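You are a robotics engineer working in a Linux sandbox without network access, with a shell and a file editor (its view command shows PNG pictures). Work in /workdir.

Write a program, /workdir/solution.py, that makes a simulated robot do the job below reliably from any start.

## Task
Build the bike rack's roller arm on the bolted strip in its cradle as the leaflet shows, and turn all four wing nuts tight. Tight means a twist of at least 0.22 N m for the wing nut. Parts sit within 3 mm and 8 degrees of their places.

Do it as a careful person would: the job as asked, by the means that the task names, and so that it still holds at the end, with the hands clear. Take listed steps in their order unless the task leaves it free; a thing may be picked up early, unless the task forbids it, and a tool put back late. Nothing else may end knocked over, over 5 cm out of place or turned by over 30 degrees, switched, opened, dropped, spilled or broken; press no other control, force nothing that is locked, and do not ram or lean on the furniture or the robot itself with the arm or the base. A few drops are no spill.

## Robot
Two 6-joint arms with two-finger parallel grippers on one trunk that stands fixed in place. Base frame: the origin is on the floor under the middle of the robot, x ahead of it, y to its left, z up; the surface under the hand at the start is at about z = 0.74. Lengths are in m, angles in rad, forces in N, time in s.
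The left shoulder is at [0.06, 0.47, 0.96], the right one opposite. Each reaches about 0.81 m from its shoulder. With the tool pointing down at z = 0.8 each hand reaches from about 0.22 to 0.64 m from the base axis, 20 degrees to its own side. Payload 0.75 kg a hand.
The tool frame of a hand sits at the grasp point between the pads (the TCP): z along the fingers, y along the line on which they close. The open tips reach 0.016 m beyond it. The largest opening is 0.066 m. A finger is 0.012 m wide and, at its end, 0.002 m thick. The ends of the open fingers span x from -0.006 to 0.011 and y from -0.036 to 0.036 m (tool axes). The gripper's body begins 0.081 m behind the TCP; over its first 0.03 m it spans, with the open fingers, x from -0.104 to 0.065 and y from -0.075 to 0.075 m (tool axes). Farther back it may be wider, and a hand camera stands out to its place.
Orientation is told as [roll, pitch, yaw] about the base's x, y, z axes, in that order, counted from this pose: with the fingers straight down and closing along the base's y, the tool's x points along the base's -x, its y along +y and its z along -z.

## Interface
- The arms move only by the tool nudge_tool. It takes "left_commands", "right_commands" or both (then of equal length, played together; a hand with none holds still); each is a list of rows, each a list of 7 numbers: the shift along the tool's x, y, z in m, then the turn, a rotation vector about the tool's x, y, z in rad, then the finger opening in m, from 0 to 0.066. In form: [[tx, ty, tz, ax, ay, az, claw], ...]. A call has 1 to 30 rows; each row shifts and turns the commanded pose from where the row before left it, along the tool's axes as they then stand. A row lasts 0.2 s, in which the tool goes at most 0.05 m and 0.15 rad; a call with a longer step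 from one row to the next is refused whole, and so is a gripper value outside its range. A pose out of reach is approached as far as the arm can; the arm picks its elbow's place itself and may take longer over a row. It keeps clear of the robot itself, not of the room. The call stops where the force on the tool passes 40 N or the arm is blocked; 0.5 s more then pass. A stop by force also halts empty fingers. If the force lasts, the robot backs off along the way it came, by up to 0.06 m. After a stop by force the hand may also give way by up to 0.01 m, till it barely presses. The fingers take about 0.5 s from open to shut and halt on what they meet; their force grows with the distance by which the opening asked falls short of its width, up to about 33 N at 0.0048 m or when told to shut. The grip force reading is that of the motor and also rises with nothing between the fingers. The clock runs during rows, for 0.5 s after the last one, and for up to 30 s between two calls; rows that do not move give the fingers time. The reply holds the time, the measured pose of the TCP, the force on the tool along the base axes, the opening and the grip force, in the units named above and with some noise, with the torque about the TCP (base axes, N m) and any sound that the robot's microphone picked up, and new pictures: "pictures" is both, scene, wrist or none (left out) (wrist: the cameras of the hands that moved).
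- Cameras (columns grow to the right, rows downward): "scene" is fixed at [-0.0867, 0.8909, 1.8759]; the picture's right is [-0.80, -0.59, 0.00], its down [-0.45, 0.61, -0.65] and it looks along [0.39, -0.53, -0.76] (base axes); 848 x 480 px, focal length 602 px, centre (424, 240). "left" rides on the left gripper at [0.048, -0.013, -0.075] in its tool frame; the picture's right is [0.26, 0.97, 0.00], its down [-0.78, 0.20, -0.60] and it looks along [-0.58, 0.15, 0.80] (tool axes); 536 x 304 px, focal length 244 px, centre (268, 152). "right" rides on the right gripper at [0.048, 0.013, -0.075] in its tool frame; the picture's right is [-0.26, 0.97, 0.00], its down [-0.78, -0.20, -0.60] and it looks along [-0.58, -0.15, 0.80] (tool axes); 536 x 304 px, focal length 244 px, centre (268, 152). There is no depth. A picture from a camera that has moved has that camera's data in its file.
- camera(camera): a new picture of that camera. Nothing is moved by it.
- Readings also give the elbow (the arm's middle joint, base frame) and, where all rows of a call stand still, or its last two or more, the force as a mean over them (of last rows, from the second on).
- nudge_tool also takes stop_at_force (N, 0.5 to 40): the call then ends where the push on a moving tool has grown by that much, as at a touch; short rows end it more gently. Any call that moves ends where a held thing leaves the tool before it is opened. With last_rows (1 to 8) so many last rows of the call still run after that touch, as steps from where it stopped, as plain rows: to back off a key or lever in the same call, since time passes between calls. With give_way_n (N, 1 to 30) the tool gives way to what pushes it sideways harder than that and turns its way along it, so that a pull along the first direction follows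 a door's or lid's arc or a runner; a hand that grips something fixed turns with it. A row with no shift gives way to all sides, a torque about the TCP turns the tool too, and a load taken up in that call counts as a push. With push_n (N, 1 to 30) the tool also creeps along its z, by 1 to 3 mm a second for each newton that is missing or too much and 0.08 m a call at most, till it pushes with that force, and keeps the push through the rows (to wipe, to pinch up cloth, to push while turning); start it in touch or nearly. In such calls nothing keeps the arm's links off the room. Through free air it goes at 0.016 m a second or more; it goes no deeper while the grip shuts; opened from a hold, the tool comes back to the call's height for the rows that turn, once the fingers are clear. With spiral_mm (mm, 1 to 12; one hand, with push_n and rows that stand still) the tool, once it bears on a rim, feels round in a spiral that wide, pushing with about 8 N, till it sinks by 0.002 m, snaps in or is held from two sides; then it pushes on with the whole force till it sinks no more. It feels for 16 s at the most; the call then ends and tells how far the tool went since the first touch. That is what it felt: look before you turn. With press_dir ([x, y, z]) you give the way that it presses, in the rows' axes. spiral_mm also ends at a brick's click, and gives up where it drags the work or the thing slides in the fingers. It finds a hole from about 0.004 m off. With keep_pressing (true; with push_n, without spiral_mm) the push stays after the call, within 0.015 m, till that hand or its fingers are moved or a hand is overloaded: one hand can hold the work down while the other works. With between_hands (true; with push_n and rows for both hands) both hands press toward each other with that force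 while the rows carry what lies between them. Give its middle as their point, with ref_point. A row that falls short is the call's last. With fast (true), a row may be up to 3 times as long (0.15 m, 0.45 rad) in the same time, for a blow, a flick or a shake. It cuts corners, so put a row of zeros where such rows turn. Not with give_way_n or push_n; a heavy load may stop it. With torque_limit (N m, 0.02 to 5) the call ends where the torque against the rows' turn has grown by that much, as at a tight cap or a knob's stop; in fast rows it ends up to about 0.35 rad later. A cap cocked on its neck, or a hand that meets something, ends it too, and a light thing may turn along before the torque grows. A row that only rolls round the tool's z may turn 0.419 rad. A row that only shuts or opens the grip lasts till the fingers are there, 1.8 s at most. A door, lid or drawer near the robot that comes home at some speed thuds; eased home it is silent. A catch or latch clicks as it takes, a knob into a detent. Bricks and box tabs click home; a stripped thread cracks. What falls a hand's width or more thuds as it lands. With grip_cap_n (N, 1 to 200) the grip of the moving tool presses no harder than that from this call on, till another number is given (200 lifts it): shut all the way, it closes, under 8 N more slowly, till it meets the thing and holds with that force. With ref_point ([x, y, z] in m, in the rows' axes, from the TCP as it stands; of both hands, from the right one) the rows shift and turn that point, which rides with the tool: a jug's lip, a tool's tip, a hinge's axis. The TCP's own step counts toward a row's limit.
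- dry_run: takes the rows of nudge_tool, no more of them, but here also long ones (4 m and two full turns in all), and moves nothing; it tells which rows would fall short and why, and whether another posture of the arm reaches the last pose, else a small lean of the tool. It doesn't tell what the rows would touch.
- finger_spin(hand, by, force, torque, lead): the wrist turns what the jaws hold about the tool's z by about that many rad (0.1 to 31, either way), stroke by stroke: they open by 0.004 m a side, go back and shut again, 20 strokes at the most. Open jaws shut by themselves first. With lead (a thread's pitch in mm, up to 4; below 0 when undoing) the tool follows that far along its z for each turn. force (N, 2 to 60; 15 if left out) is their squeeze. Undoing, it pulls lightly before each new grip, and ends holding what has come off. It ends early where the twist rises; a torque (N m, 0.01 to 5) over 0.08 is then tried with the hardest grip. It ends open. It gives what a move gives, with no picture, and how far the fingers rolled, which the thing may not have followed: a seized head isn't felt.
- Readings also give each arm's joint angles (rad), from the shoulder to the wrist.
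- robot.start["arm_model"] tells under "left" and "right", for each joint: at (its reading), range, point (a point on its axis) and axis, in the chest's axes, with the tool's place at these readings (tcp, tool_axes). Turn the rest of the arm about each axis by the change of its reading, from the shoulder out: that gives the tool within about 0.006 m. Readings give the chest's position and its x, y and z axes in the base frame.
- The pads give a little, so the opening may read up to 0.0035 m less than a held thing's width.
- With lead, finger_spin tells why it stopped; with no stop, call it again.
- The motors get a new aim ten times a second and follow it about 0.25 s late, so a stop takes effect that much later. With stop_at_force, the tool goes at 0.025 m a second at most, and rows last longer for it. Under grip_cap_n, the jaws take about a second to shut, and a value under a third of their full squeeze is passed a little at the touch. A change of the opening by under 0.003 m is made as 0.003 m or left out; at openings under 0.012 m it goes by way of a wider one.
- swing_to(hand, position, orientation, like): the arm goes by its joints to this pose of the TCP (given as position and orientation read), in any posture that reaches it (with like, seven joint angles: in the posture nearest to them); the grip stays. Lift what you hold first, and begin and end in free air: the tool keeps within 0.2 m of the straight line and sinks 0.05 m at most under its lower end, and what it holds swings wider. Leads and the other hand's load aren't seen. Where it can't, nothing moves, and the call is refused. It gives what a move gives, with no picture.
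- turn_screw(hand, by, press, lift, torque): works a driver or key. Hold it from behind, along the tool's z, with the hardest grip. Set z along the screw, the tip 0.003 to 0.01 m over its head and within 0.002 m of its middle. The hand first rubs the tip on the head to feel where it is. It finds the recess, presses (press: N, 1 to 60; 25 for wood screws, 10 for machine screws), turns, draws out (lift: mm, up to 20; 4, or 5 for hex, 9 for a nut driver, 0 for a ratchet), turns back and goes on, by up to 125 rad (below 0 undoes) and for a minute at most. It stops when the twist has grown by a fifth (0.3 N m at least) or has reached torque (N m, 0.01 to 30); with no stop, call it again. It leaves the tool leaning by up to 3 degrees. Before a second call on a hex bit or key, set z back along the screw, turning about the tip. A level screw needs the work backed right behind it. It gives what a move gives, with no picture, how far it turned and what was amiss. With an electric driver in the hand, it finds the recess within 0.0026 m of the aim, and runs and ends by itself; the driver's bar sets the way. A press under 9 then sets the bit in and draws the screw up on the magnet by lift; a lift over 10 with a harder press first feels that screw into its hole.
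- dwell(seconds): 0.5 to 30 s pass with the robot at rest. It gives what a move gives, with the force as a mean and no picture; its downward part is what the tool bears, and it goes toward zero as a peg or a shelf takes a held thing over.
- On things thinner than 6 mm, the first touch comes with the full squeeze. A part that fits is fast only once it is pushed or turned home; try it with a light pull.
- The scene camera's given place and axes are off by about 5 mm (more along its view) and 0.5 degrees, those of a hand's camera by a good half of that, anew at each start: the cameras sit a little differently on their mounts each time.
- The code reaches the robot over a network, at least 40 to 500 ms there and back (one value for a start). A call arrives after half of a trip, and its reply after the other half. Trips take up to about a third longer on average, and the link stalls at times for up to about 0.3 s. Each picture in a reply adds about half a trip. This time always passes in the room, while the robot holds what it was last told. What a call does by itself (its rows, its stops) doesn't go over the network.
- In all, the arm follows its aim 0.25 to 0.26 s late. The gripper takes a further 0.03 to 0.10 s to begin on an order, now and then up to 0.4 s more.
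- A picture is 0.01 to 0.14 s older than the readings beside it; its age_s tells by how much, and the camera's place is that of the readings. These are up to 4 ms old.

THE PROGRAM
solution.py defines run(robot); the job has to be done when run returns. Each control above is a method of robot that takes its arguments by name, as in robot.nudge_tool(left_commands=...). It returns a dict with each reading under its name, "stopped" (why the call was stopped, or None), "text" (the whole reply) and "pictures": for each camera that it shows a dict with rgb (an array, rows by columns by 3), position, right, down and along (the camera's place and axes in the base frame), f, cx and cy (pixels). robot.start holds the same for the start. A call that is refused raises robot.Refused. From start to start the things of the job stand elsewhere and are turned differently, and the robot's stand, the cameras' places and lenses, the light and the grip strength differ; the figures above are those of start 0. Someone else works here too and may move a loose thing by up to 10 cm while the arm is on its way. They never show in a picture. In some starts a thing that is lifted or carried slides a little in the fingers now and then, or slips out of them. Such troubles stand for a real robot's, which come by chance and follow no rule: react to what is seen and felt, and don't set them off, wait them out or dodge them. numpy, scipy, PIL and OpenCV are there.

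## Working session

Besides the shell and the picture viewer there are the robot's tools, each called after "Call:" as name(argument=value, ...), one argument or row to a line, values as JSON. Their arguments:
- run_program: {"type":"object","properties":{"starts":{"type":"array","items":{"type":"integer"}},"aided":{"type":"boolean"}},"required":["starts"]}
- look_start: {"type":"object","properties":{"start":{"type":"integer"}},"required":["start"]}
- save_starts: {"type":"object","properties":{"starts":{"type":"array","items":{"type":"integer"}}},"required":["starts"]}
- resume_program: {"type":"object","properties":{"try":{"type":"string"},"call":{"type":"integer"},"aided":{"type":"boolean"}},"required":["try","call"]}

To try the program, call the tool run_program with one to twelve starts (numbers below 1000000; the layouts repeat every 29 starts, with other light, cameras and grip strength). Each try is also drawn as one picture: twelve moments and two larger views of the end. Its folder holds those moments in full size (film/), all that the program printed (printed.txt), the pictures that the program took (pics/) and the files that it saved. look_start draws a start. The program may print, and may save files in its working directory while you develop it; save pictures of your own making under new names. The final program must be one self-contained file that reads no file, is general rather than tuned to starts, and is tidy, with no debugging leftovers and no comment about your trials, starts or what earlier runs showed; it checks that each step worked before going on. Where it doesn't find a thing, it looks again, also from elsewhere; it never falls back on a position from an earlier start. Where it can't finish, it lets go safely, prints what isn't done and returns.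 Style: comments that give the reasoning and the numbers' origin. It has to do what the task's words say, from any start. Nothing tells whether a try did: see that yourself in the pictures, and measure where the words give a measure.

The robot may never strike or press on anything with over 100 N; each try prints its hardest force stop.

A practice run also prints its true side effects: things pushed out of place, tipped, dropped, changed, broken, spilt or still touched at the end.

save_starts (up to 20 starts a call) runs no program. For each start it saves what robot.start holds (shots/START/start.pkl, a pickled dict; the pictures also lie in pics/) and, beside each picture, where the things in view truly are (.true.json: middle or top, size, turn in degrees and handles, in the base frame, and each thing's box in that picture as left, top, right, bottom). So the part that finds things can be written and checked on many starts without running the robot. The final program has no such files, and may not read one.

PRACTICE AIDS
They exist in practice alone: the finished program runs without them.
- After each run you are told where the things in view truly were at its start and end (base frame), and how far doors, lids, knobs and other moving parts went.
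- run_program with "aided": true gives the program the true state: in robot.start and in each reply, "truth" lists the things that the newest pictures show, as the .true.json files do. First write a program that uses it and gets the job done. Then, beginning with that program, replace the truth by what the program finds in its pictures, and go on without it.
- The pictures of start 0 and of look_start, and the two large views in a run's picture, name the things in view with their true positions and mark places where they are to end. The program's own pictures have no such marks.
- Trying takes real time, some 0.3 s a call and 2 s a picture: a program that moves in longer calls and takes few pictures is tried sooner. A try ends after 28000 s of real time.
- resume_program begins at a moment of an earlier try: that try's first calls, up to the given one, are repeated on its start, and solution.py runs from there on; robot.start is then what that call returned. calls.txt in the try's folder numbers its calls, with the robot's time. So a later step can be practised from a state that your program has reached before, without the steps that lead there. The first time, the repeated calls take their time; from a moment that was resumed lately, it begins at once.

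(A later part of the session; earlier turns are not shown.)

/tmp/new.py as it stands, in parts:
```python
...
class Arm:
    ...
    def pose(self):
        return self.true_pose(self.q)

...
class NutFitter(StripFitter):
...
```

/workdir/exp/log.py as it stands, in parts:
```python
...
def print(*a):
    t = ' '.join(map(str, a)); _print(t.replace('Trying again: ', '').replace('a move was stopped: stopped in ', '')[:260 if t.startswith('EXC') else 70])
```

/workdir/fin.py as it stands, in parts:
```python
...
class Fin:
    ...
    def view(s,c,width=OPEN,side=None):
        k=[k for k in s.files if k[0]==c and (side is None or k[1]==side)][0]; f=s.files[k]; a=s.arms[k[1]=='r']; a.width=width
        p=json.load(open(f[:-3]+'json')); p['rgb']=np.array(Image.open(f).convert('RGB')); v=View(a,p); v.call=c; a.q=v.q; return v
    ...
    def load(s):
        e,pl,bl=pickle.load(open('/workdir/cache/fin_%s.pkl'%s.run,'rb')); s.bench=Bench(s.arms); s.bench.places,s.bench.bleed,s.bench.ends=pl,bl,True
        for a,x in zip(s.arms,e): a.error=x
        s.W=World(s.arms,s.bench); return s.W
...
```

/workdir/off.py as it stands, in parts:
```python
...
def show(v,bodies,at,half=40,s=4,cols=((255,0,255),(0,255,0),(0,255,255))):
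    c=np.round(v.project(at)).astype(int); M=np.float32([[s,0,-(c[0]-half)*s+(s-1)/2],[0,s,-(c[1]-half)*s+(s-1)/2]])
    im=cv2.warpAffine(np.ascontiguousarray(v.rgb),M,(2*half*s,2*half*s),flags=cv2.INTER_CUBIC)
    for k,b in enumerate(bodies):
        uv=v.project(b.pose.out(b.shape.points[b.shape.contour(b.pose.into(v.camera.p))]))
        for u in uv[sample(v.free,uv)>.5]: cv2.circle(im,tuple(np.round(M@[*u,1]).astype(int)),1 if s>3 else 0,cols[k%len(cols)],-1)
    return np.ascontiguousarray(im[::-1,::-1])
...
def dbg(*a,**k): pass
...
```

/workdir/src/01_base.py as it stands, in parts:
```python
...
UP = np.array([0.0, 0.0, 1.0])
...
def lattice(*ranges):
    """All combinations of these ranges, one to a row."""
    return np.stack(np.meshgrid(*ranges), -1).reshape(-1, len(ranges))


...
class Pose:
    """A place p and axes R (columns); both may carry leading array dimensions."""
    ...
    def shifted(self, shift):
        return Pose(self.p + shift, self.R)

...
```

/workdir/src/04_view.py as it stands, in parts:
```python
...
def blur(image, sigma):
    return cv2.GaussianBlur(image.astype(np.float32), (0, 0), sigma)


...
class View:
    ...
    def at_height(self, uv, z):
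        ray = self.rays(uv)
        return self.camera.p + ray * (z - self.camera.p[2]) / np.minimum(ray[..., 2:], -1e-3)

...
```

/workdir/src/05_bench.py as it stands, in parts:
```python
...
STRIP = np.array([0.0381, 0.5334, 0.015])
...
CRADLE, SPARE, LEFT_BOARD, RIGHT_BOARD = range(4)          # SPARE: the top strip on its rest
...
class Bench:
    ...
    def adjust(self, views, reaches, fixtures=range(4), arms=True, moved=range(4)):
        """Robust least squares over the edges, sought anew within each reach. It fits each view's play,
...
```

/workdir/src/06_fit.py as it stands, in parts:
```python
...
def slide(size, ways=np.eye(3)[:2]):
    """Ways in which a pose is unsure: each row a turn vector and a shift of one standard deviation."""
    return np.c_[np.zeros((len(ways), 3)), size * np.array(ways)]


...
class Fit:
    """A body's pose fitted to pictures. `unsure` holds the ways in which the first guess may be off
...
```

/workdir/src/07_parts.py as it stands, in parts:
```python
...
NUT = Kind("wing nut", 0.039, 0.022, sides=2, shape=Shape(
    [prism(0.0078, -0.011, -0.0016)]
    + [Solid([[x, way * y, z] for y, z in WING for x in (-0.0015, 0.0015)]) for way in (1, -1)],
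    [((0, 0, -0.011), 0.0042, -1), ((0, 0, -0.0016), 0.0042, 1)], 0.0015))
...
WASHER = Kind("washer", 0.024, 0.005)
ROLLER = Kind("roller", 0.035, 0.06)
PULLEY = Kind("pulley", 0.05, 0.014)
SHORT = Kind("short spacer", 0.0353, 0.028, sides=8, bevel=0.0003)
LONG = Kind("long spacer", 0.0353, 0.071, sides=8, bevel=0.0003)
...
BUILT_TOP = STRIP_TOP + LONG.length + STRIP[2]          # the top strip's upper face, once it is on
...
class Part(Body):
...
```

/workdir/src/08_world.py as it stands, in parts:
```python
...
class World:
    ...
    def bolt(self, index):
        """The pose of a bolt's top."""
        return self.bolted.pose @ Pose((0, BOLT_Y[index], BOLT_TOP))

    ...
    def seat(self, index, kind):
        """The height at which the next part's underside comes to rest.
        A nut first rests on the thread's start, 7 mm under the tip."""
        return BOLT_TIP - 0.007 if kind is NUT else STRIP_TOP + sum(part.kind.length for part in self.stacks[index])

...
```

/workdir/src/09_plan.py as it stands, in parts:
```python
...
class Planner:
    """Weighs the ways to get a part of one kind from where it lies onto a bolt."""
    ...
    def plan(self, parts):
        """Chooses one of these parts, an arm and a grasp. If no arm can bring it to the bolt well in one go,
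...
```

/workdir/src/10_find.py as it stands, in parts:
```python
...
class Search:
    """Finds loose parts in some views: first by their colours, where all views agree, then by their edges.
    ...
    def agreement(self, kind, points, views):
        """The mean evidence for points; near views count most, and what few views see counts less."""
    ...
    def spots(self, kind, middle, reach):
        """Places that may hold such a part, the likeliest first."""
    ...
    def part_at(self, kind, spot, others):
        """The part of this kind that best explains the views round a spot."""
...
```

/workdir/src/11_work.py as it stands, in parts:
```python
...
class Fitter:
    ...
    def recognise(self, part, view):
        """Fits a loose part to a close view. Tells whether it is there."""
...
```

View /workdir/pics/v.png

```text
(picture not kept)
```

```bash
cd /workdir; sed -n '78,400p' src/09_plan.py; sed -n '/^class Hands/,$p' src/03_arm.py
```

```text
class Grasps:
    """All ways to hold a kind of part, as tool poses in the part's axes. The fingers always close across the
    hole's axis, so that the hole stays free; a nut is held by its wing tips. A `style` is a lean of the fingers
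    against that axis with a place of the pads on the part. Turns of the part multiply each style."""

    def __init__(self, kind):
        end = kind.length / 2
        # A hold: the height on the part, the place on the pads (the tool's x and z) that meets it there, and a cost.
        if kind is NUT:
            holds = [(0.005, PAD_X + x, z, 0.0) for x in (-0.0025, 0, 0.0025) for z in (0.0125, 0.0095, 0.0065)]
        elif end < 0.01:
            holds = [(0.0, PAD_X, 0.0135, 0.3), (0.0, PAD_X, 0.0105, 0.0)]
        else:
            upper = max(end - 0.014, 0.003)
            holds = [(upper, PAD_X, 0.002, 0.0), (upper, PAD_X, 0.008, 0.15),
                     (upper, PAD_X, 0.012, 0.7), (end - 0.008, PAD_X, 0.008, 0.35)]
        leans = np.radians(np.arange(-120, 121, 7.5))
        lean, height, x, z, cost = np.array([(lean, *hold) for lean in leans for hold in holds]).T
        tool = about(1, -lean) @ TOOL_DOWN
        self.styles = Pose(height[:, None] * UP - apply(tool, np.c_[x, 0 * x, z]), tool)
        if kind is NUT:     # lying on one wing, a nut is askew by 18 degrees; friction holds it so
            turns = about(2, np.add.outer([0, np.pi], [-0.3, -0.15, 0, 0.15, 0.3]).ravel())
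        else:
            turns = about(2, np.linspace(0, 2 * np.pi, 8 if kind.sides == 8 else 36, endpoint=False))
            turns = np.vstack([turns, about(0, np.pi) @ turns])
        self.style, which = (index.ravel() for index in np.indices((len(lean), len(turns))))
        self.turn = turns[which]
        self.poses = Pose(np.zeros(3), self.turn) @ self.styles[self.style]
        self.cost = cost[self.style]


GRASPS = {kind: Grasps(kind) for kind in (WASHER, ROLLER, PULLEY, SHORT, LONG, NUT)}


class Move:
    """A part with the arm that takes it, the grasp (the tool's pose in the part's axes), the width that the fingers
    close on (0: they drag it), and the pose at which it is put down (None: on the bolt)."""

    def __init__(self, cost, part=None, arm=None, grasp=None, width=None, stop=None):
        self.cost, self.part, self.arm, self.grasp, self.width, self.stop = cost, part, arm, grasp, width, stop


class Planner:
    """Weighs the ways to get a part of one kind from where it lies onto a bolt."""

    def __init__(self, world, kind, index):
        self.world, self.kind, self.index, self.grasps = world, kind, index, GRASPS[kind]
        self.style_cost = functools.cache(lambda arm, style: self.setting(arm, self.grasps.styles[style], 4)[0])
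        self.least_cost = functools.cache(lambda arm: self.hovers(arm, self.grasps.styles[:, None])[1].min(1))

    def options(self, arm, pose):
        """The grasps that an arm can reach on a part lying at this pose:
        their numbers, the tool's poses, and a first cost."""
        index = np.flatnonzero(self.grasps.poses.z @ pose.R[2] < -0.5)
        tools, short = self.world.on_floor(pose @ self.grasps.poses[index], opening_for(self.kind.width))
        hold = wing_cost(pose.inv() @ tools) if self.kind is NUT else 300 * short
        cost = table_cost(arm, tools) + self.grasps.cost[index] + hold
        good = (cost < NO_WAY) & (short < (0.004 if self.kind is NUT else 0.003))
        return index[good], tools[good], cost[good]

    @staticmethod
    def doubt(part, count):
        """Random costs for so many grasps on a part that has been missed before,
        so that the same one isn't tried for ever."""
        return np.random.default_rng(int(10 * part.failures)).uniform(0, min(int(part.failures), 2), count)

    def hovers(self, arm, grasp):
        """The tool poses that hold the part over the bolt, all round it, with a first cost for each."""
        bolt = self.world.bolt(self.index).p
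        tools = Pose((*bolt[:2], BOLT_TIP + self.kind.length / 2), about(2, np.arange(48) * np.pi / 24)) @ grasp
        # The camera has to look down at the strip to tell where the bolt is.
        # A nut needs the best of views, as it sits on the tip only.
        sight = (tools.R @ arm.mount.z)[..., 2]
        cost = reach_cost(arm, tools.shifted(-0.008 * UP), 0.045)
        cost += 0.35 * lean_of(tools) ** 2 + 4 * np.maximum(sight + 0.35, 0)
        return tools, np.where((self.kind is NUT) & (lean_of(tools) > 0.7), NO_WAY, cost)

    def setting(self, arm, grasp, tries=8):
        """The best way to set the part, held by this grasp, on the bolt: its cost, the tool's axes, and the height
        to which the part's underside can be lowered."""
        world, kind = self.world, self.kind
        seat = world.seat(self.index, kind)
        tools, cost = self.hovers(arm, grasp)
        drops = np.linspace(0, BOLT_TIP - seat, int((BOLT_TIP - seat) / 0.007) + 2)
        best = (NO_WAY, None, None)
        for k in np.argsort(cost)[:2 * tries:2]:
            if cost[k] >= best[0]:
                break
            down = tools[k].shifted(-drops[:, None] * UP)
            gap = np.minimum(world.clearance(arm, down, opening_for(kind.width)),
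                             world.clearance(arm, down, kind.width))
            free = np.logical_and.accumulate((gap > 0.003) & (arm.room(down) > 0)).sum()
            if free and drops[free - 1] >= min(0.018, drops[-1]):
                fall = drops[-1] - drops[free - 1]
                total = cost[k] + 15 * max(fall - 0.02, 0)
                if total < best[0]:
                    best = (total, tools.R[k], seat + fall)
        return best

    def crowding(self, arm, part, tools, width):
        """The cost of what stands near the hand at these poses on a part, and on its way to them."""
        world, wide = self.world, opening_for(width)
        cost = np.where(world.clearance(arm, tools, wide, but=[part]) > -0.0005, 0.0, NO_WAY)
        # The fingertips may touch the table. With the hand 4 mm higher, what is left near it stands beside it.
        lifted = tools.shifted(0.004 * UP)
        gap = np.full(len(cost), 0.01)
        for poses, opening, but in ((lifted, wide, []), (lifted, width, [part]), (backed(lifted, 0.015), wide, []),
                                    (backed(lifted, 0.04), wide, []), (lifted.shifted(0.02 * UP), wide, [part])):
            live = np.flatnonzero((cost < NO_WAY) & (gap > 0.0012))
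            if len(live):
                gap[live] = np.minimum(gap[live], world.clearance(arm, poses[live], opening, but=but))
        return np.where(gap > 0.0012, cost + 250 * np.maximum(0.004 - gap, 0), NO_WAY)

    def direct(self, arm, part, limit):
        """The cheapest grasp on a part that also sets it on the bolt. The dear checks are made in order of promise."""
        index, tools, cost = self.options(arm, part.pose)
        style, cost = self.grasps.style[index], cost + self.doubt(part, len(cost))
        bound = cost + self.least_cost(arm)[style]
        order, best = np.argsort(bound), Move(limit)
        for first in range(0, min(len(order), 800), 20):
            batch = order[first:first + 20]
            batch = batch[bound[batch] < best.cost]
            if len(batch) == 0:
                break
            for k, crowded in zip(batch, self.crowding(arm, part, tools[batch], self.kind.width)):
                if bound[k] + crowded < best.cost and cost[k] + crowded + self.style_cost(arm, style[k]) < best.cost:
                    best = Move(cost[k] + crowded + self.style_cost(arm, style[k]),
                                part, arm, part.pose.inv() @ tools[k], self.kind.width)
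        return best

    def onward(self, pose):
        """A first cost of taking the part from this pose to the bolt."""
        options = [(arm, *self.options(arm, pose)) for arm in self.world.arms]
        return min((cost + self.least_cost(arm)[self.grasps.style[index]]).min(initial=NO_WAY)
                   for arm, index, _, cost in options)

    def stops(self):
        """Poses on the free table at which a part can be put down, with the cost of going on from there."""
        kind, stops = self.kind, []
        for foot in self.world.free_spots(kind.shape.radius * 0.6 + 0.035):
            if kind is NUT:
                # A nut's weight is so low that it falls onto its foot from a tilt of up to 45 degrees.
                onward = min(self.onward(resting(kind, foot, yaw)) for yaw in YAWS[:6:2])
                stops += [(onward + extra, resting(kind, foot, yaw @ about(1, tilt)))
                          for yaw in YAWS for tilt, extra in ((0, 0), (0.25, 0.05), (0.45, 0.3), (0.6, 0.9))]
            else:
                turns = [YAWS[0]] + [yaw @ about(0, np.pi / 2) for yaw in YAWS[:6] if kind.length > kind.width]
                stops += [(self.onward(pose), pose) for pose in (resting(kind, foot, turned) for turned in turns)]
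        return sorted(stops, key=lambda stop: stop[0])

    def detour(self, arm, part, limit):
        """The cheapest move of a part to a place on the table from which the job goes on well."""
        kind, grasps, best = self.kind, self.grasps, Move(limit)
        index, tools, cost = self.options(arm, part.pose)
        cost += self.doubt(part, len(cost))
        few = np.argsort(cost)[:500]
        if len(few) == 0:
            return best
        cost[few] += self.crowding(arm, part, tools[few], kind.width)
        # Only the style matters for putting down, so the cheapest grasp of each will do.
        pick, pick_cost = np.zeros(len(grasps.styles.p), int), np.full(len(grasps.styles.p), NO_WAY)
        for k in few[np.argsort(-cost[few])]:
            pick[grasps.style[index[k]]], pick_cost[grasps.style[index[k]]] = k, cost[k] + PUT_DOWN
        for onward, pose in self.stops:
            if onward + pick_cost.min() >= best.cost:
                break
            down, down_tools, down_cost = self.options(arm, pose)
            # Putting down needs less care than taking, so it counts half.
            total = onward + pick_cost[grasps.style[down]] + 0.5 * down_cost
            batch = np.argsort(total)[:12]
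            batch = batch[total[batch] < best.cost]
            if len(batch):
                crowded = self.crowding(arm, Part(kind, pose), down_tools[batch].shifted(0.002 * UP), kind.width)
                total = total[batch] + 0.5 * crowded
                if total.min() < best.cost:
                    put = down[batch[total.argmin()]]
                    take = pick[grasps.style[put]]
                    best = Move(total.min(), part, arm, part.pose.inv() @ tools[take], kind.width,
                                pose @ Pose(R=grasps.turn[put] @ grasps.turn[index[take]].T))
        return best

    def rescue(self, arm, nut, limit):
        """A nut that lies against a peg or a board's edge can't be taken by its wing tips. It is pinched across
        one wing and laid on the free table. (Its hub is no good for that: a finger would wedge between the wings.)"""
        world, best = self.world, Move(limit)
        leans = np.radians(np.arange(-40, 41, 10))
        for way in (1, -1) if self.kind is NUT else ():
            point, along = nut.pose.out((0, way * 0.0133, 0.0012)), nut.pose.R @ (0, way * 0.56, 0.83)
            level = axes(-UP, np.outer([1, -1], np.cross(UP, along)))
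            turns = (level[:, None, None] @ about(1, leans)[:, None] @ about(0, leans[2:-2])).reshape(-1, 3, 3)
            pads = [[PAD_X + x, 0, z] for x in (-0.002, 0, 0.002) for z in (0.01, 0.013)]
            tools = Pose(np.vstack([point - apply(turns, pad) for pad in pads]), np.vstack([turns] * len(pads)))
            tools = world.on_floor(tools, opening_for(WING_WIDTH))[0]
            margin = pad_margin(tools.inv().out([point])[:, 0])
            cost = RESCUE + table_cost(arm, tools) + 250 * np.maximum(0.004 - margin, 0)
            few = np.argsort(cost)[:120]
            cost = cost[few] + self.crowding(arm, nut, tools[few], WING_WIDTH) + self.doubt(nut, len(few))
            if cost.min() < best.cost:
                best = Move(cost.min(), nut, arm, nut.pose.inv() @ tools[few[cost.argmin()]], WING_WIDTH)
        if best.part:
            best.stop = any_stop(world, arm, NUT, best.grasp)
        return best if best.stop else Move(limit)

    def drag(self, arm, part, limit):
        """A part that is hemmed in or too far off for any grasp is drawn 4 cm under the shut fingertips,
        to where it has more room."""
        world, corners, ways = self.world, part.pose.out(self.kind.shape.corners), heading(np.arange(12) * np.pi / 6)
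        leans = turn(np.vstack([0 * UP] + [lean * ways for lean in (0.2, 0.4, 0.6, 0.8, 1.0)]))
        turns = (leans[:, None] @ axes(-UP, ways)).reshape(-1, 3, 3)
        tools = Pose(np.r_[part.pose.p[:2], corners[:, 2].max()] - apply(turns, (PAD_X, 0, 0.015)), turns)
        tools = tools[table_cost(arm, tools) < NO_WAY]
        best = Move(limit)
        if len(tools.p):
            tools = tools[np.minimum(world.clearance(arm, backed(tools, 0.04), opening_for(0)),
                                     world.clearance(arm, tools, 0, but=[part])) > 0.002]
        for way, doubt in zip(ways, self.doubt(part, len(ways))) if len(tools.p) else ():
            steps = np.linspace(0, 0.04, 5)[:, None] * way
            room = np.array([min(body.gap(corners + step + 0.001 * UP, 0.04).min() for body in world.bodies([part]))
                             for step in steps])
            # Ways that end with more room, come nearer to the shoulder and carry on from the last drag cost less.
            cost = (DRAG + table_cost(arm, tools) + table_cost(arm, tools.shifted(steps[-1])) + doubt
                    + 40 * (0.04 - room[-1]) + 4 + dot(way, unit(part.pose.p - arm.shoulder) - 3 * part.dragged))
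            for k in np.argsort(cost)[:20] if room.min() > min(room[0], 0.002) - 0.001 else ():
                if cost[k] < best.cost and world.clearance(arm, tools[k].shifted(steps), 0, but=[part]).min() > 0.002:
                    best = Move(cost[k], part, arm, part.pose.inv() @ tools[k], 0, part.pose.shifted(steps[-1]))
        return best

    def plan(self, parts):
        """Chooses one of these parts, an arm and a grasp. If no arm can bring it to the bolt well in one go,
        it also chooses a pose on the table at which the part is to be put down first."""
        best = Move(NO_WAY)
        for way, least in ((self.direct, 0), (self.detour, PUT_DOWN), (self.rescue, RESCUE), (self.drag, DRAG)):
            for part, arm in sorted(((part, arm) for part in parts for arm in self.world.arms),
                                    key=lambda pair: norm(pair[0].pose.p - pair[1].shoulder)):
                # A part that has dropped onto the work is in the way there, and goes first.
                extra = part.failures + (1.5 * part.stops if least else 0) - 3 * self.world.on_shelf(part.pose.p)
                if best.cost > least + extra:
                    move = way(arm, part, best.cost - extra)
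                    if move.part:
                        best, move.cost = move, move.cost + extra
        return best
class Hands:
    """Fine moves of one hand, or of both with one thing between them. Goals are lists of poses, one for each hand."""

    def __init__(self, *arms):
        self.arms = arms

    @property
    def poses(self):
        return [arm.pose for arm in self.arms]

    def grip(self, opening, force=200):
        for arm in self.arms:
            arm.opening = float(opening)
        play({arm: arm.still(1) for arm in self.arms}, grip_cap_n=force)

    def tied(self, goals, turn_too=False):
        """Two hands on one thing can't change their distance or turn on their own, and must not keep trying to."""
        if len(self.arms) == 1 or self.arms[0].held is None:
            return goals
        (a, b), apart = self.poses, goals[0].p - goals[1].p
        stretch = (norm(apart) - norm(a.p - b.p)) * unit(apart) / 2
        return [Pose(goal.p + way * stretch, goal.R if turn_too else pose.R)
                for goal, pose, way in zip(goals, (a, b), (-1, 1))]

    def follow(self, paths):
        play({arm: arm.rows_to(arm.aims(arm.motors_for(path))) for arm, path in zip(self.arms, paths)})

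    def line(self, goals, step=0.025):
        """A straight move, `step` metres to a row."""
        pairs = list(zip(self.poses, self.tied(goals, turn_too=True)))
        count = 1 + int(max(max(norm(goal.p - here.p) / step, norm(turn_vector(goal.R @ here.R.T)) / 0.11)
                            for here, goal in pairs))
        self.follow([here.toward(goal, np.arange(1, count + 1) / count) for here, goal in pairs])

    def shift(self, shift, step=0.025):
        self.line([pose.shifted(shift) for pose in self.poses], step)

    def creep(self, goals, ways):
        """Comes up to the goals along `ways` in ever shorter steps, each of which also corrects the error across. It
        never goes back: joints that keep their direction follow within 0.6 mm, whereas one that reverses lags by
        millimetres."""
        ways = np.broadcast_to(ways, (len(goals), 3))
        for _ in range(5):
            aims = self.tied(goals)
            ahead = dot([aim.p - pose.p for aim, pose in zip(aims, self.poses)], ways).max()
            if ahead < 0.0015:
                break
            short = 0.4 * ahead if ahead > 0.005 else 0
            self.line([aim.shifted(-short * way) for aim, way in zip(aims, ways)], 0.008)

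    def press(self, distance, starts=None, step=0.002):
        """Sinks in one slow stroke, from the start poses if they are given, and tells how far each hand fell short.
        The soft arm presses with about 0.6 N for each millimetre of that."""
        starts = self.tied(starts or self.poses)
        drops = np.linspace(0, distance, int(distance / step) + 2)[1:, None] * UP
        self.follow([start.shifted(-drops) for start in starts])
        return np.array([pose.p[2] - start.p[2] + distance for pose, start in zip(self.poses, starts)])

    def touch_down(self):
        """Feels for the table up to 3 mm below. In free air, the joints' friction reads as up to 5 N.
        It then only eases the motors: a step back up would make the hand jump."""
        arm = self.arms[0]
        for _ in range(2):
            if arm.force[2] < 7:
                self.press(0.0015)
        if arm.force[2] > 9:
            arm.send(arm.rows_to(arm.forward(arm.q + 0.4 * GIVE * arm.motor_torques())[None]))

    def lower(self, distance):
        """Sinks in several strokes, until it is there or held up."""
        starts, count = self.poses, int(distance / 0.016) + 1
        for k in range(count):
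            short = self.press(distance / count, [start.shifted(-k * distance / count * UP) for start in starts], 0.006)
            if short.max() > 0.005:
                break
        return short + (count - 1 - k) * distance / count


def camera_pose(picture):
    return Pose(picture["position"], axes(picture["along"], picture["down"]))
```

```bash
cd /workdir; cat > t128.py <<'E'
from fin import *
import off
F=Fin('046_start158'); W=F.load(); W.top_strip.pose=W.bolted.pose.shifted((BUILT_TOP-STRIP[2]/2)*UP); W.strip_on=True
p=np.array([0.262,-0.025,0.747])
for cs in ((1473,1476,1479,1482),[k[0] for k in F.files if 1483<k[0]<1570],[k[0] for k in F.files if 1570<k[0]<1632]):
    V=[F.view(c) for c in cs]; W.bench.adjust(V,(4,2),(CRADLE,LEFT_BOARD,RIGHT_BOARD),arms=False,moved=())
    S=Search(W,V); sp=S.spots(NUT,p,(.15,.15)); print(cs[0],'spots',sp[:5,:2].ravel())
    ag=S.agreement(NUT,p+lattice(np.arange(-.012,.013,.004),np.arange(-.012,.013,.004),0.0015),V); print(' agreement max',ag.max().round(2),'blur',blur(ag.reshape(7,7).astype(np.float32),1.95).max())
    part=S.part_at(NUT,p,[]); 
    if part: print(' part',part.score,part.pose.p,part.pose.z,[v.call for v in part.views])
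E
cat > t129.py <<'E'
from fin import *
F=Fin('046_start155'); W=F.load(); W.top_strip.pose=W.bolted.pose.shifted((BUILT_TOP-STRIP[2]/2)*UP); W.strip_on=True
for i,k in ((0,[WASHER,ROLLER,WASHER]),(3,[WASHER,ROLLER,WASHER]),(1,[LONG]),(2,[SHORT,PULLEY,SHORT])):
    for kind in k: W.stacks[i].append(Part(kind,Pose((*W.bolt(i).p[:2],W.seat(i,kind)+kind.length/2))))
Ft=NutFitter(W); ims=[]; part=None
for c in (1534,1539,1552,1564,1578,1604,1619,1641):
    v=F.view(c)
    if part is None:
        p=v.at_height(np.array([[535-228/.85,303-160/.85]]),0.755)[0]; part=Search(W,[v]).part_at(NUT,p,[]); W.loose=[part]
    ok=Ft.recognise(part,v); fit=Fit(part,[v],[slide(0.0005)])
    print(c,ok,round(fit.share,2),part.pose.p,part.pose.z,'tool',v.tool.p,v.tool.z, 'tool+45',v.tool.p+0.045*v.tool.z+0.015*v.tool.z-part.pose.p)
    ims.append(show(v,[part],part.pose.p,40,4))
    if c in(1552,1619):
        m=Planner(W,NUT,2).plan([part]); t=m.part and part.pose@m.grasp; print('  plan',m.cost,m.width,t and (t.p,t.z),m.stop and m.stop.p)
Image.fromarray(np.vstack([np.hstack(ims[:4]),np.hstack(ims[4:])])).save('pics/v.png')
E
cat > t130.py <<'E'
import pickle,glob,numpy as np
out=[]
for f in sorted(glob.glob('runs/04[0-4]_start*/dbg.pkl')):
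    D,S=pickle.load(open(f,'rb'))
    for c,t,a,k in D:
        if t=='recognise' and a[0]=='wing nut' and max(k['scores'])<0.36: out.append((round(max(k['scores']),2),np.round(k['shares'],2).tolist(),f.split('/')[1],c))
print(len(out)); [print(o) for o in sorted(out)[-22:]]
E
(python3 t128.py > /tmp/c.txt 2>&1 & python3 t129.py; python3 t130.py; wait; cat /tmp/c.txt); sed -n '1533,1620p' runs/046_start155/calls.txt | awk '{printf "%s:%s ",$1,$2}'; echo; cat /tmp/a.txt /tmp/b.txt | grep "046\|az\|cnt\|True\|False"
```

```text
1534 True 0.61 [ 0.4247 -0.2654  0.7505] [ 0.6575 -0.1899 -0.7291] tool [ 0.4236 -0.2772  0.8075] [ 0.0002 -0.0012 -1.    ] tool+45 [-0.0011 -0.0118 -0.003 ]
1539 True 0.53 [ 0.4247 -0.2667  0.7504] [ 0.6603 -0.1823 -0.7285] tool [ 0.43   -0.2816  0.8115] [ 0.001   0.0007 -1.    ] tool+45 [ 0.0053 -0.0149  0.0011]
1552 True 0.56 [ 0.428  -0.2627  0.7504] [ 0.6556 -0.1776 -0.7339] tool [ 0.4188 -0.271   0.8094] [ 0.1098 -0.1345 -0.9848] tool+45 [-0.0027 -0.0163 -0.0001]
  plan 4.871665748919634 0.01 (array([ 0.4272, -0.2737,  0.7634]), array([ 0.1083, -0.1358, -0.9848])) [ 0.3652 -0.1681  0.7476]
1564 True 0.57 [ 0.4323 -0.2608  0.7503] [ 0.652  -0.1792 -0.7367] tool [ 0.4253 -0.2669  0.8102] [ 0.11   -0.1344 -0.9848] tool+45 [-0.0004 -0.0142  0.0008]
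1578 True 0.59 [ 0.4326 -0.2586  0.7508] [ 0.6528 -0.2158 -0.7262] tool [ 0.4355 -0.2913  0.8046] [-0.076   0.3771 -0.9231] tool+45 [-0.0016 -0.0101 -0.0016]
1604 False 0.14 [ 0.4326 -0.2586  0.7508] [ 0.6528 -0.2158 -0.7262] tool [ 0.4397 -0.2866  0.8067] [ 0.0201  0.2486 -0.9684] tool+45 [ 0.0084 -0.013  -0.0022]
1619 False 0.07 [ 0.4326 -0.2586  0.7508] [ 0.6528 -0.2158 -0.7262] tool [ 0.4235 -0.2594  0.8019] [ 0.3453 -0.1565 -0.9254] tool+45 [ 0.0116 -0.0101 -0.0044]
  plan 4.8547176509293 0.01 (array([ 0.4358, -0.278 ,  0.7624]), array([ 0.0371,  0.2409, -0.9698])) [ 0.3652 -0.1681  0.7558]
1641 False 0.04 [ 0.4326 -0.2586  0.7508] [ 0.6528 -0.2158 -0.7262] tool [ 0.463  -0.297   0.7964] [-0.172   0.4951 -0.8516] tool+45 [ 0.0201 -0.0087 -0.0054]
77
(np.float64(0.29), [0.31, 0.29], '040_start59', 1129)
(np.float64(0.29), [0.33, 0.39], '040_start62', 663)
(np.float64(0.29), [0.49, 0.47], '044_start124', 1325)
(np.float64(0.3), [0.25, 0.47], '043_start122', 909)
(np.float64(0.3), [0.32, 0.31], '043_start117', 1137)
(np.float64(0.31), [0.35, 0.34], '044_start131', 750)
(np.float64(0.31), [0.43, 0.47], '044_start129', 1646)
(np.float64(0.31), [0.51, 0.49], '040_start60', 1123)
(np.float64(0.32), [0.19, 0.51], '043_start119', 554)
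(np.float64(0.32), [0.32, 0.27], '043_start114', 1026)
(np.float64(0.32), [0.52, 0.52], '040_start60', 1179)
(np.float64(0.33), [0.33, 0.36], '040_start69', 788)
(np.float64(0.33), [0.37, 0.41], '040_start69', 1022)
(np.float64(0.34), [0.32, 0.39], '044_start131', 1351)
(np.float64(0.34), [0.45, 0.47], '043_start114', 479)
(np.float64(0.34), [0.54, 0.57], '044_start135', 938)
(np.float64(0.35), [0.32, 0.38], '044_start126', 772)
(np.float64(0.35), [0.35, 0.32], '044_start126', 698)
(np.float64(0.35), [0.35, 0.37], '043_start114', 746)
(np.float64(0.36), [0.54, 0.53], '043_start116', 796)
(np.float64(0.36), [0.54, 0.54], '043_start123', 1056)
(np.float64(0.36), [0.56, 0.54], '043_start118', 505)
1473 spots [ 0.184  0.037  0.26  -0.023  0.184  0.065  0.188 -0.063]
 agreement max 0.98 blur 0.297759
 part 0.4178943231624238 [ 0.2634 -0.0308  0.7461] [ 0.1552 -0.9241 -0.3493] [1476, 1482, 1479, 1473]
1486 spots [ 0.184 -0.063  0.188  0.025  0.26  -0.027]
 agreement max 0.89 blur 0.33439347
 part 0.23305823883965807 [ 0.2627 -0.033   0.7505] [ 0.3923 -0.9198 -0.0011] [1503, 1521, 1555, 1531, 1513]
1573 spots [ 0.184 -0.047  0.184 -0.087  0.184  0.021  0.184  0.045  0.264 -0.027]
 agreement max 0.88 blur 0.36302382
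 part 0.5003456599946271 [ 0.2642 -0.0306  0.7469] [ 0.1174 -0.8559 -0.5037] [1622, 1616, 1619, 1601, 1573]
1533:2548.3 1534:2549.2 1535:2550.0 1536:2554.3 1537:2555.7 1538:2556.8 1539:2557.8 1540:2558.9 1541:2559.9 1542:2563.3 1543:2564.3 1544:2570.1 1545:2570.9 1546:2571.7 1547:2572.5 1548:2578.1 1549:2579.2 1550:2581.6 1551:2582.4 1552:2583.2 1553:2584.0 1554:2590.3 1555:2591.8 1556:2597.8 1557:2598.8 1558:2599.6 1559:2600.4 1560:2606.9 1561:2607.7 1562:2608.5 1563:2609.3 1564:2615.6 1565:2616.9 1566:2619.5 1567:2620.5 1568:2621.3 1569:2622.1 1570:2626.4 1571:2627.8 1572:2628.8 1573:2629.6 1574:2630.4 1575:2631.5 1576:2632.5 1577:2636.3 1578:2638.0 1579:2640.5 1580:2641.5 1581:2642.3 1582:2643.1 1583:2648.7 1584:2650.0 1585:2652.4 1586:2653.4 1587:2654.3 1588:2655.1 1589:2659.5 1590:2660.9 1591:2661.9 1592:2662.9 1593:2663.9 1594:2664.9 1595:2668.3 1596:2669.4 1597:2670.4 1598:2671.2 1599:2672.0 1600:2672.8 1601:2677.1 1602:2678.5 1603:2679.5 1604:2680.6 1605:2681.6 1606:2682.6 1607:2686.2 1608:2687.9 1609:2693.9 1610:2694.9 1611:2695.7 1612:2696.6 1613:2701.0 1614:2702.4 1615:2703.4 1616:2704.2 1617:2705.1 1618:2706.1 1619:2707.1 1620:2710.8 
046_start149 87 29
az [np.float64(0.0), np.float64(0.065)]
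0.9896932515337423 True [ 0.5155  0.133   0.0079  0.6187  0.1106  0.0515  0.487   0.523   0.0073  0.5001 -0.2499 -0.0309]
cnt left [(1190, 0.99), (991, 0.99), (1092, 1.0)]
cnt right [(743, 0.96), (675, 0.97), (829, 0.99)]
046_start158 89 30
az [np.float64(0.01), np.float64(0.015)]
0.9899949341438703 True [ 0.4175 -0.1699  0.0024  0.5258 -0.1884 -0.0214  0.3913  0.2201  0.0026  0.393  -0.56    0.0024]
cnt left [(653, 0.96), (598, 1.0), (579, 0.98)]
cnt right [(1145, 0.98), (1091, 1.0), (1449, 1.0)]
046_start155 90 30
az [np.float64(0.0), np.float64(-0.01)]
0.9889522451888809 True [ 0.5244  0.0325  0.0037  0.6275  0.0746  0.0938  0.4976  0.4226  0.0042  0.497  -0.3558 -0.078 ]
cnt left [(1046, 0.97), (818, 1.0), (1216, 1.0)]
cnt right [(924, 0.98), (790, 0.99), (746, 1.0)]
046_start149 87 29
az [np.float64(0.0), np.float64(0.0)]
0.933651714139519 True [ 0.5258  0.1107  0.0356  0.6282  0.1298  0.0794  0.4851  0.5384  0.0353  0.5108 -0.2715 -0.0691]
cnt left [(1012, 0.92), (763, 0.94), (1091, 0.99)]
cnt right [(630, 0.27), (574, 0.29), (545, 0.27)]
046_start148 90 30
az [np.float64(-0.015), np.float64(0.025)]
0.9916977499699193 True [ 0.5204  0.0309  0.0028  0.6306  0.0645  0.1061  0.4941  0.421   0.002   0.496  -0.3594  0.0033]
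cnt left [(1050, 0.97), (871, 1.0), (1191, 1.0)]
cnt right [(873, 0.97), (733, 0.99), (664, 1.0)]
046_start149 87 29
az [np.float64(0.0), np.float64(0.065)]
0.9896932515337423 True [ 0.5155  0.133   0.0079  0.6187  0.1106  0.0515  0.487   0.523   0.0073  0.5001 -0.2499 -0.0309]
cnt left [(1190, 0.99), (991, 0.99), (1092, 1.0)]
cnt right [(743, 0.96), (675, 0.97), (829, 0.99)]
```

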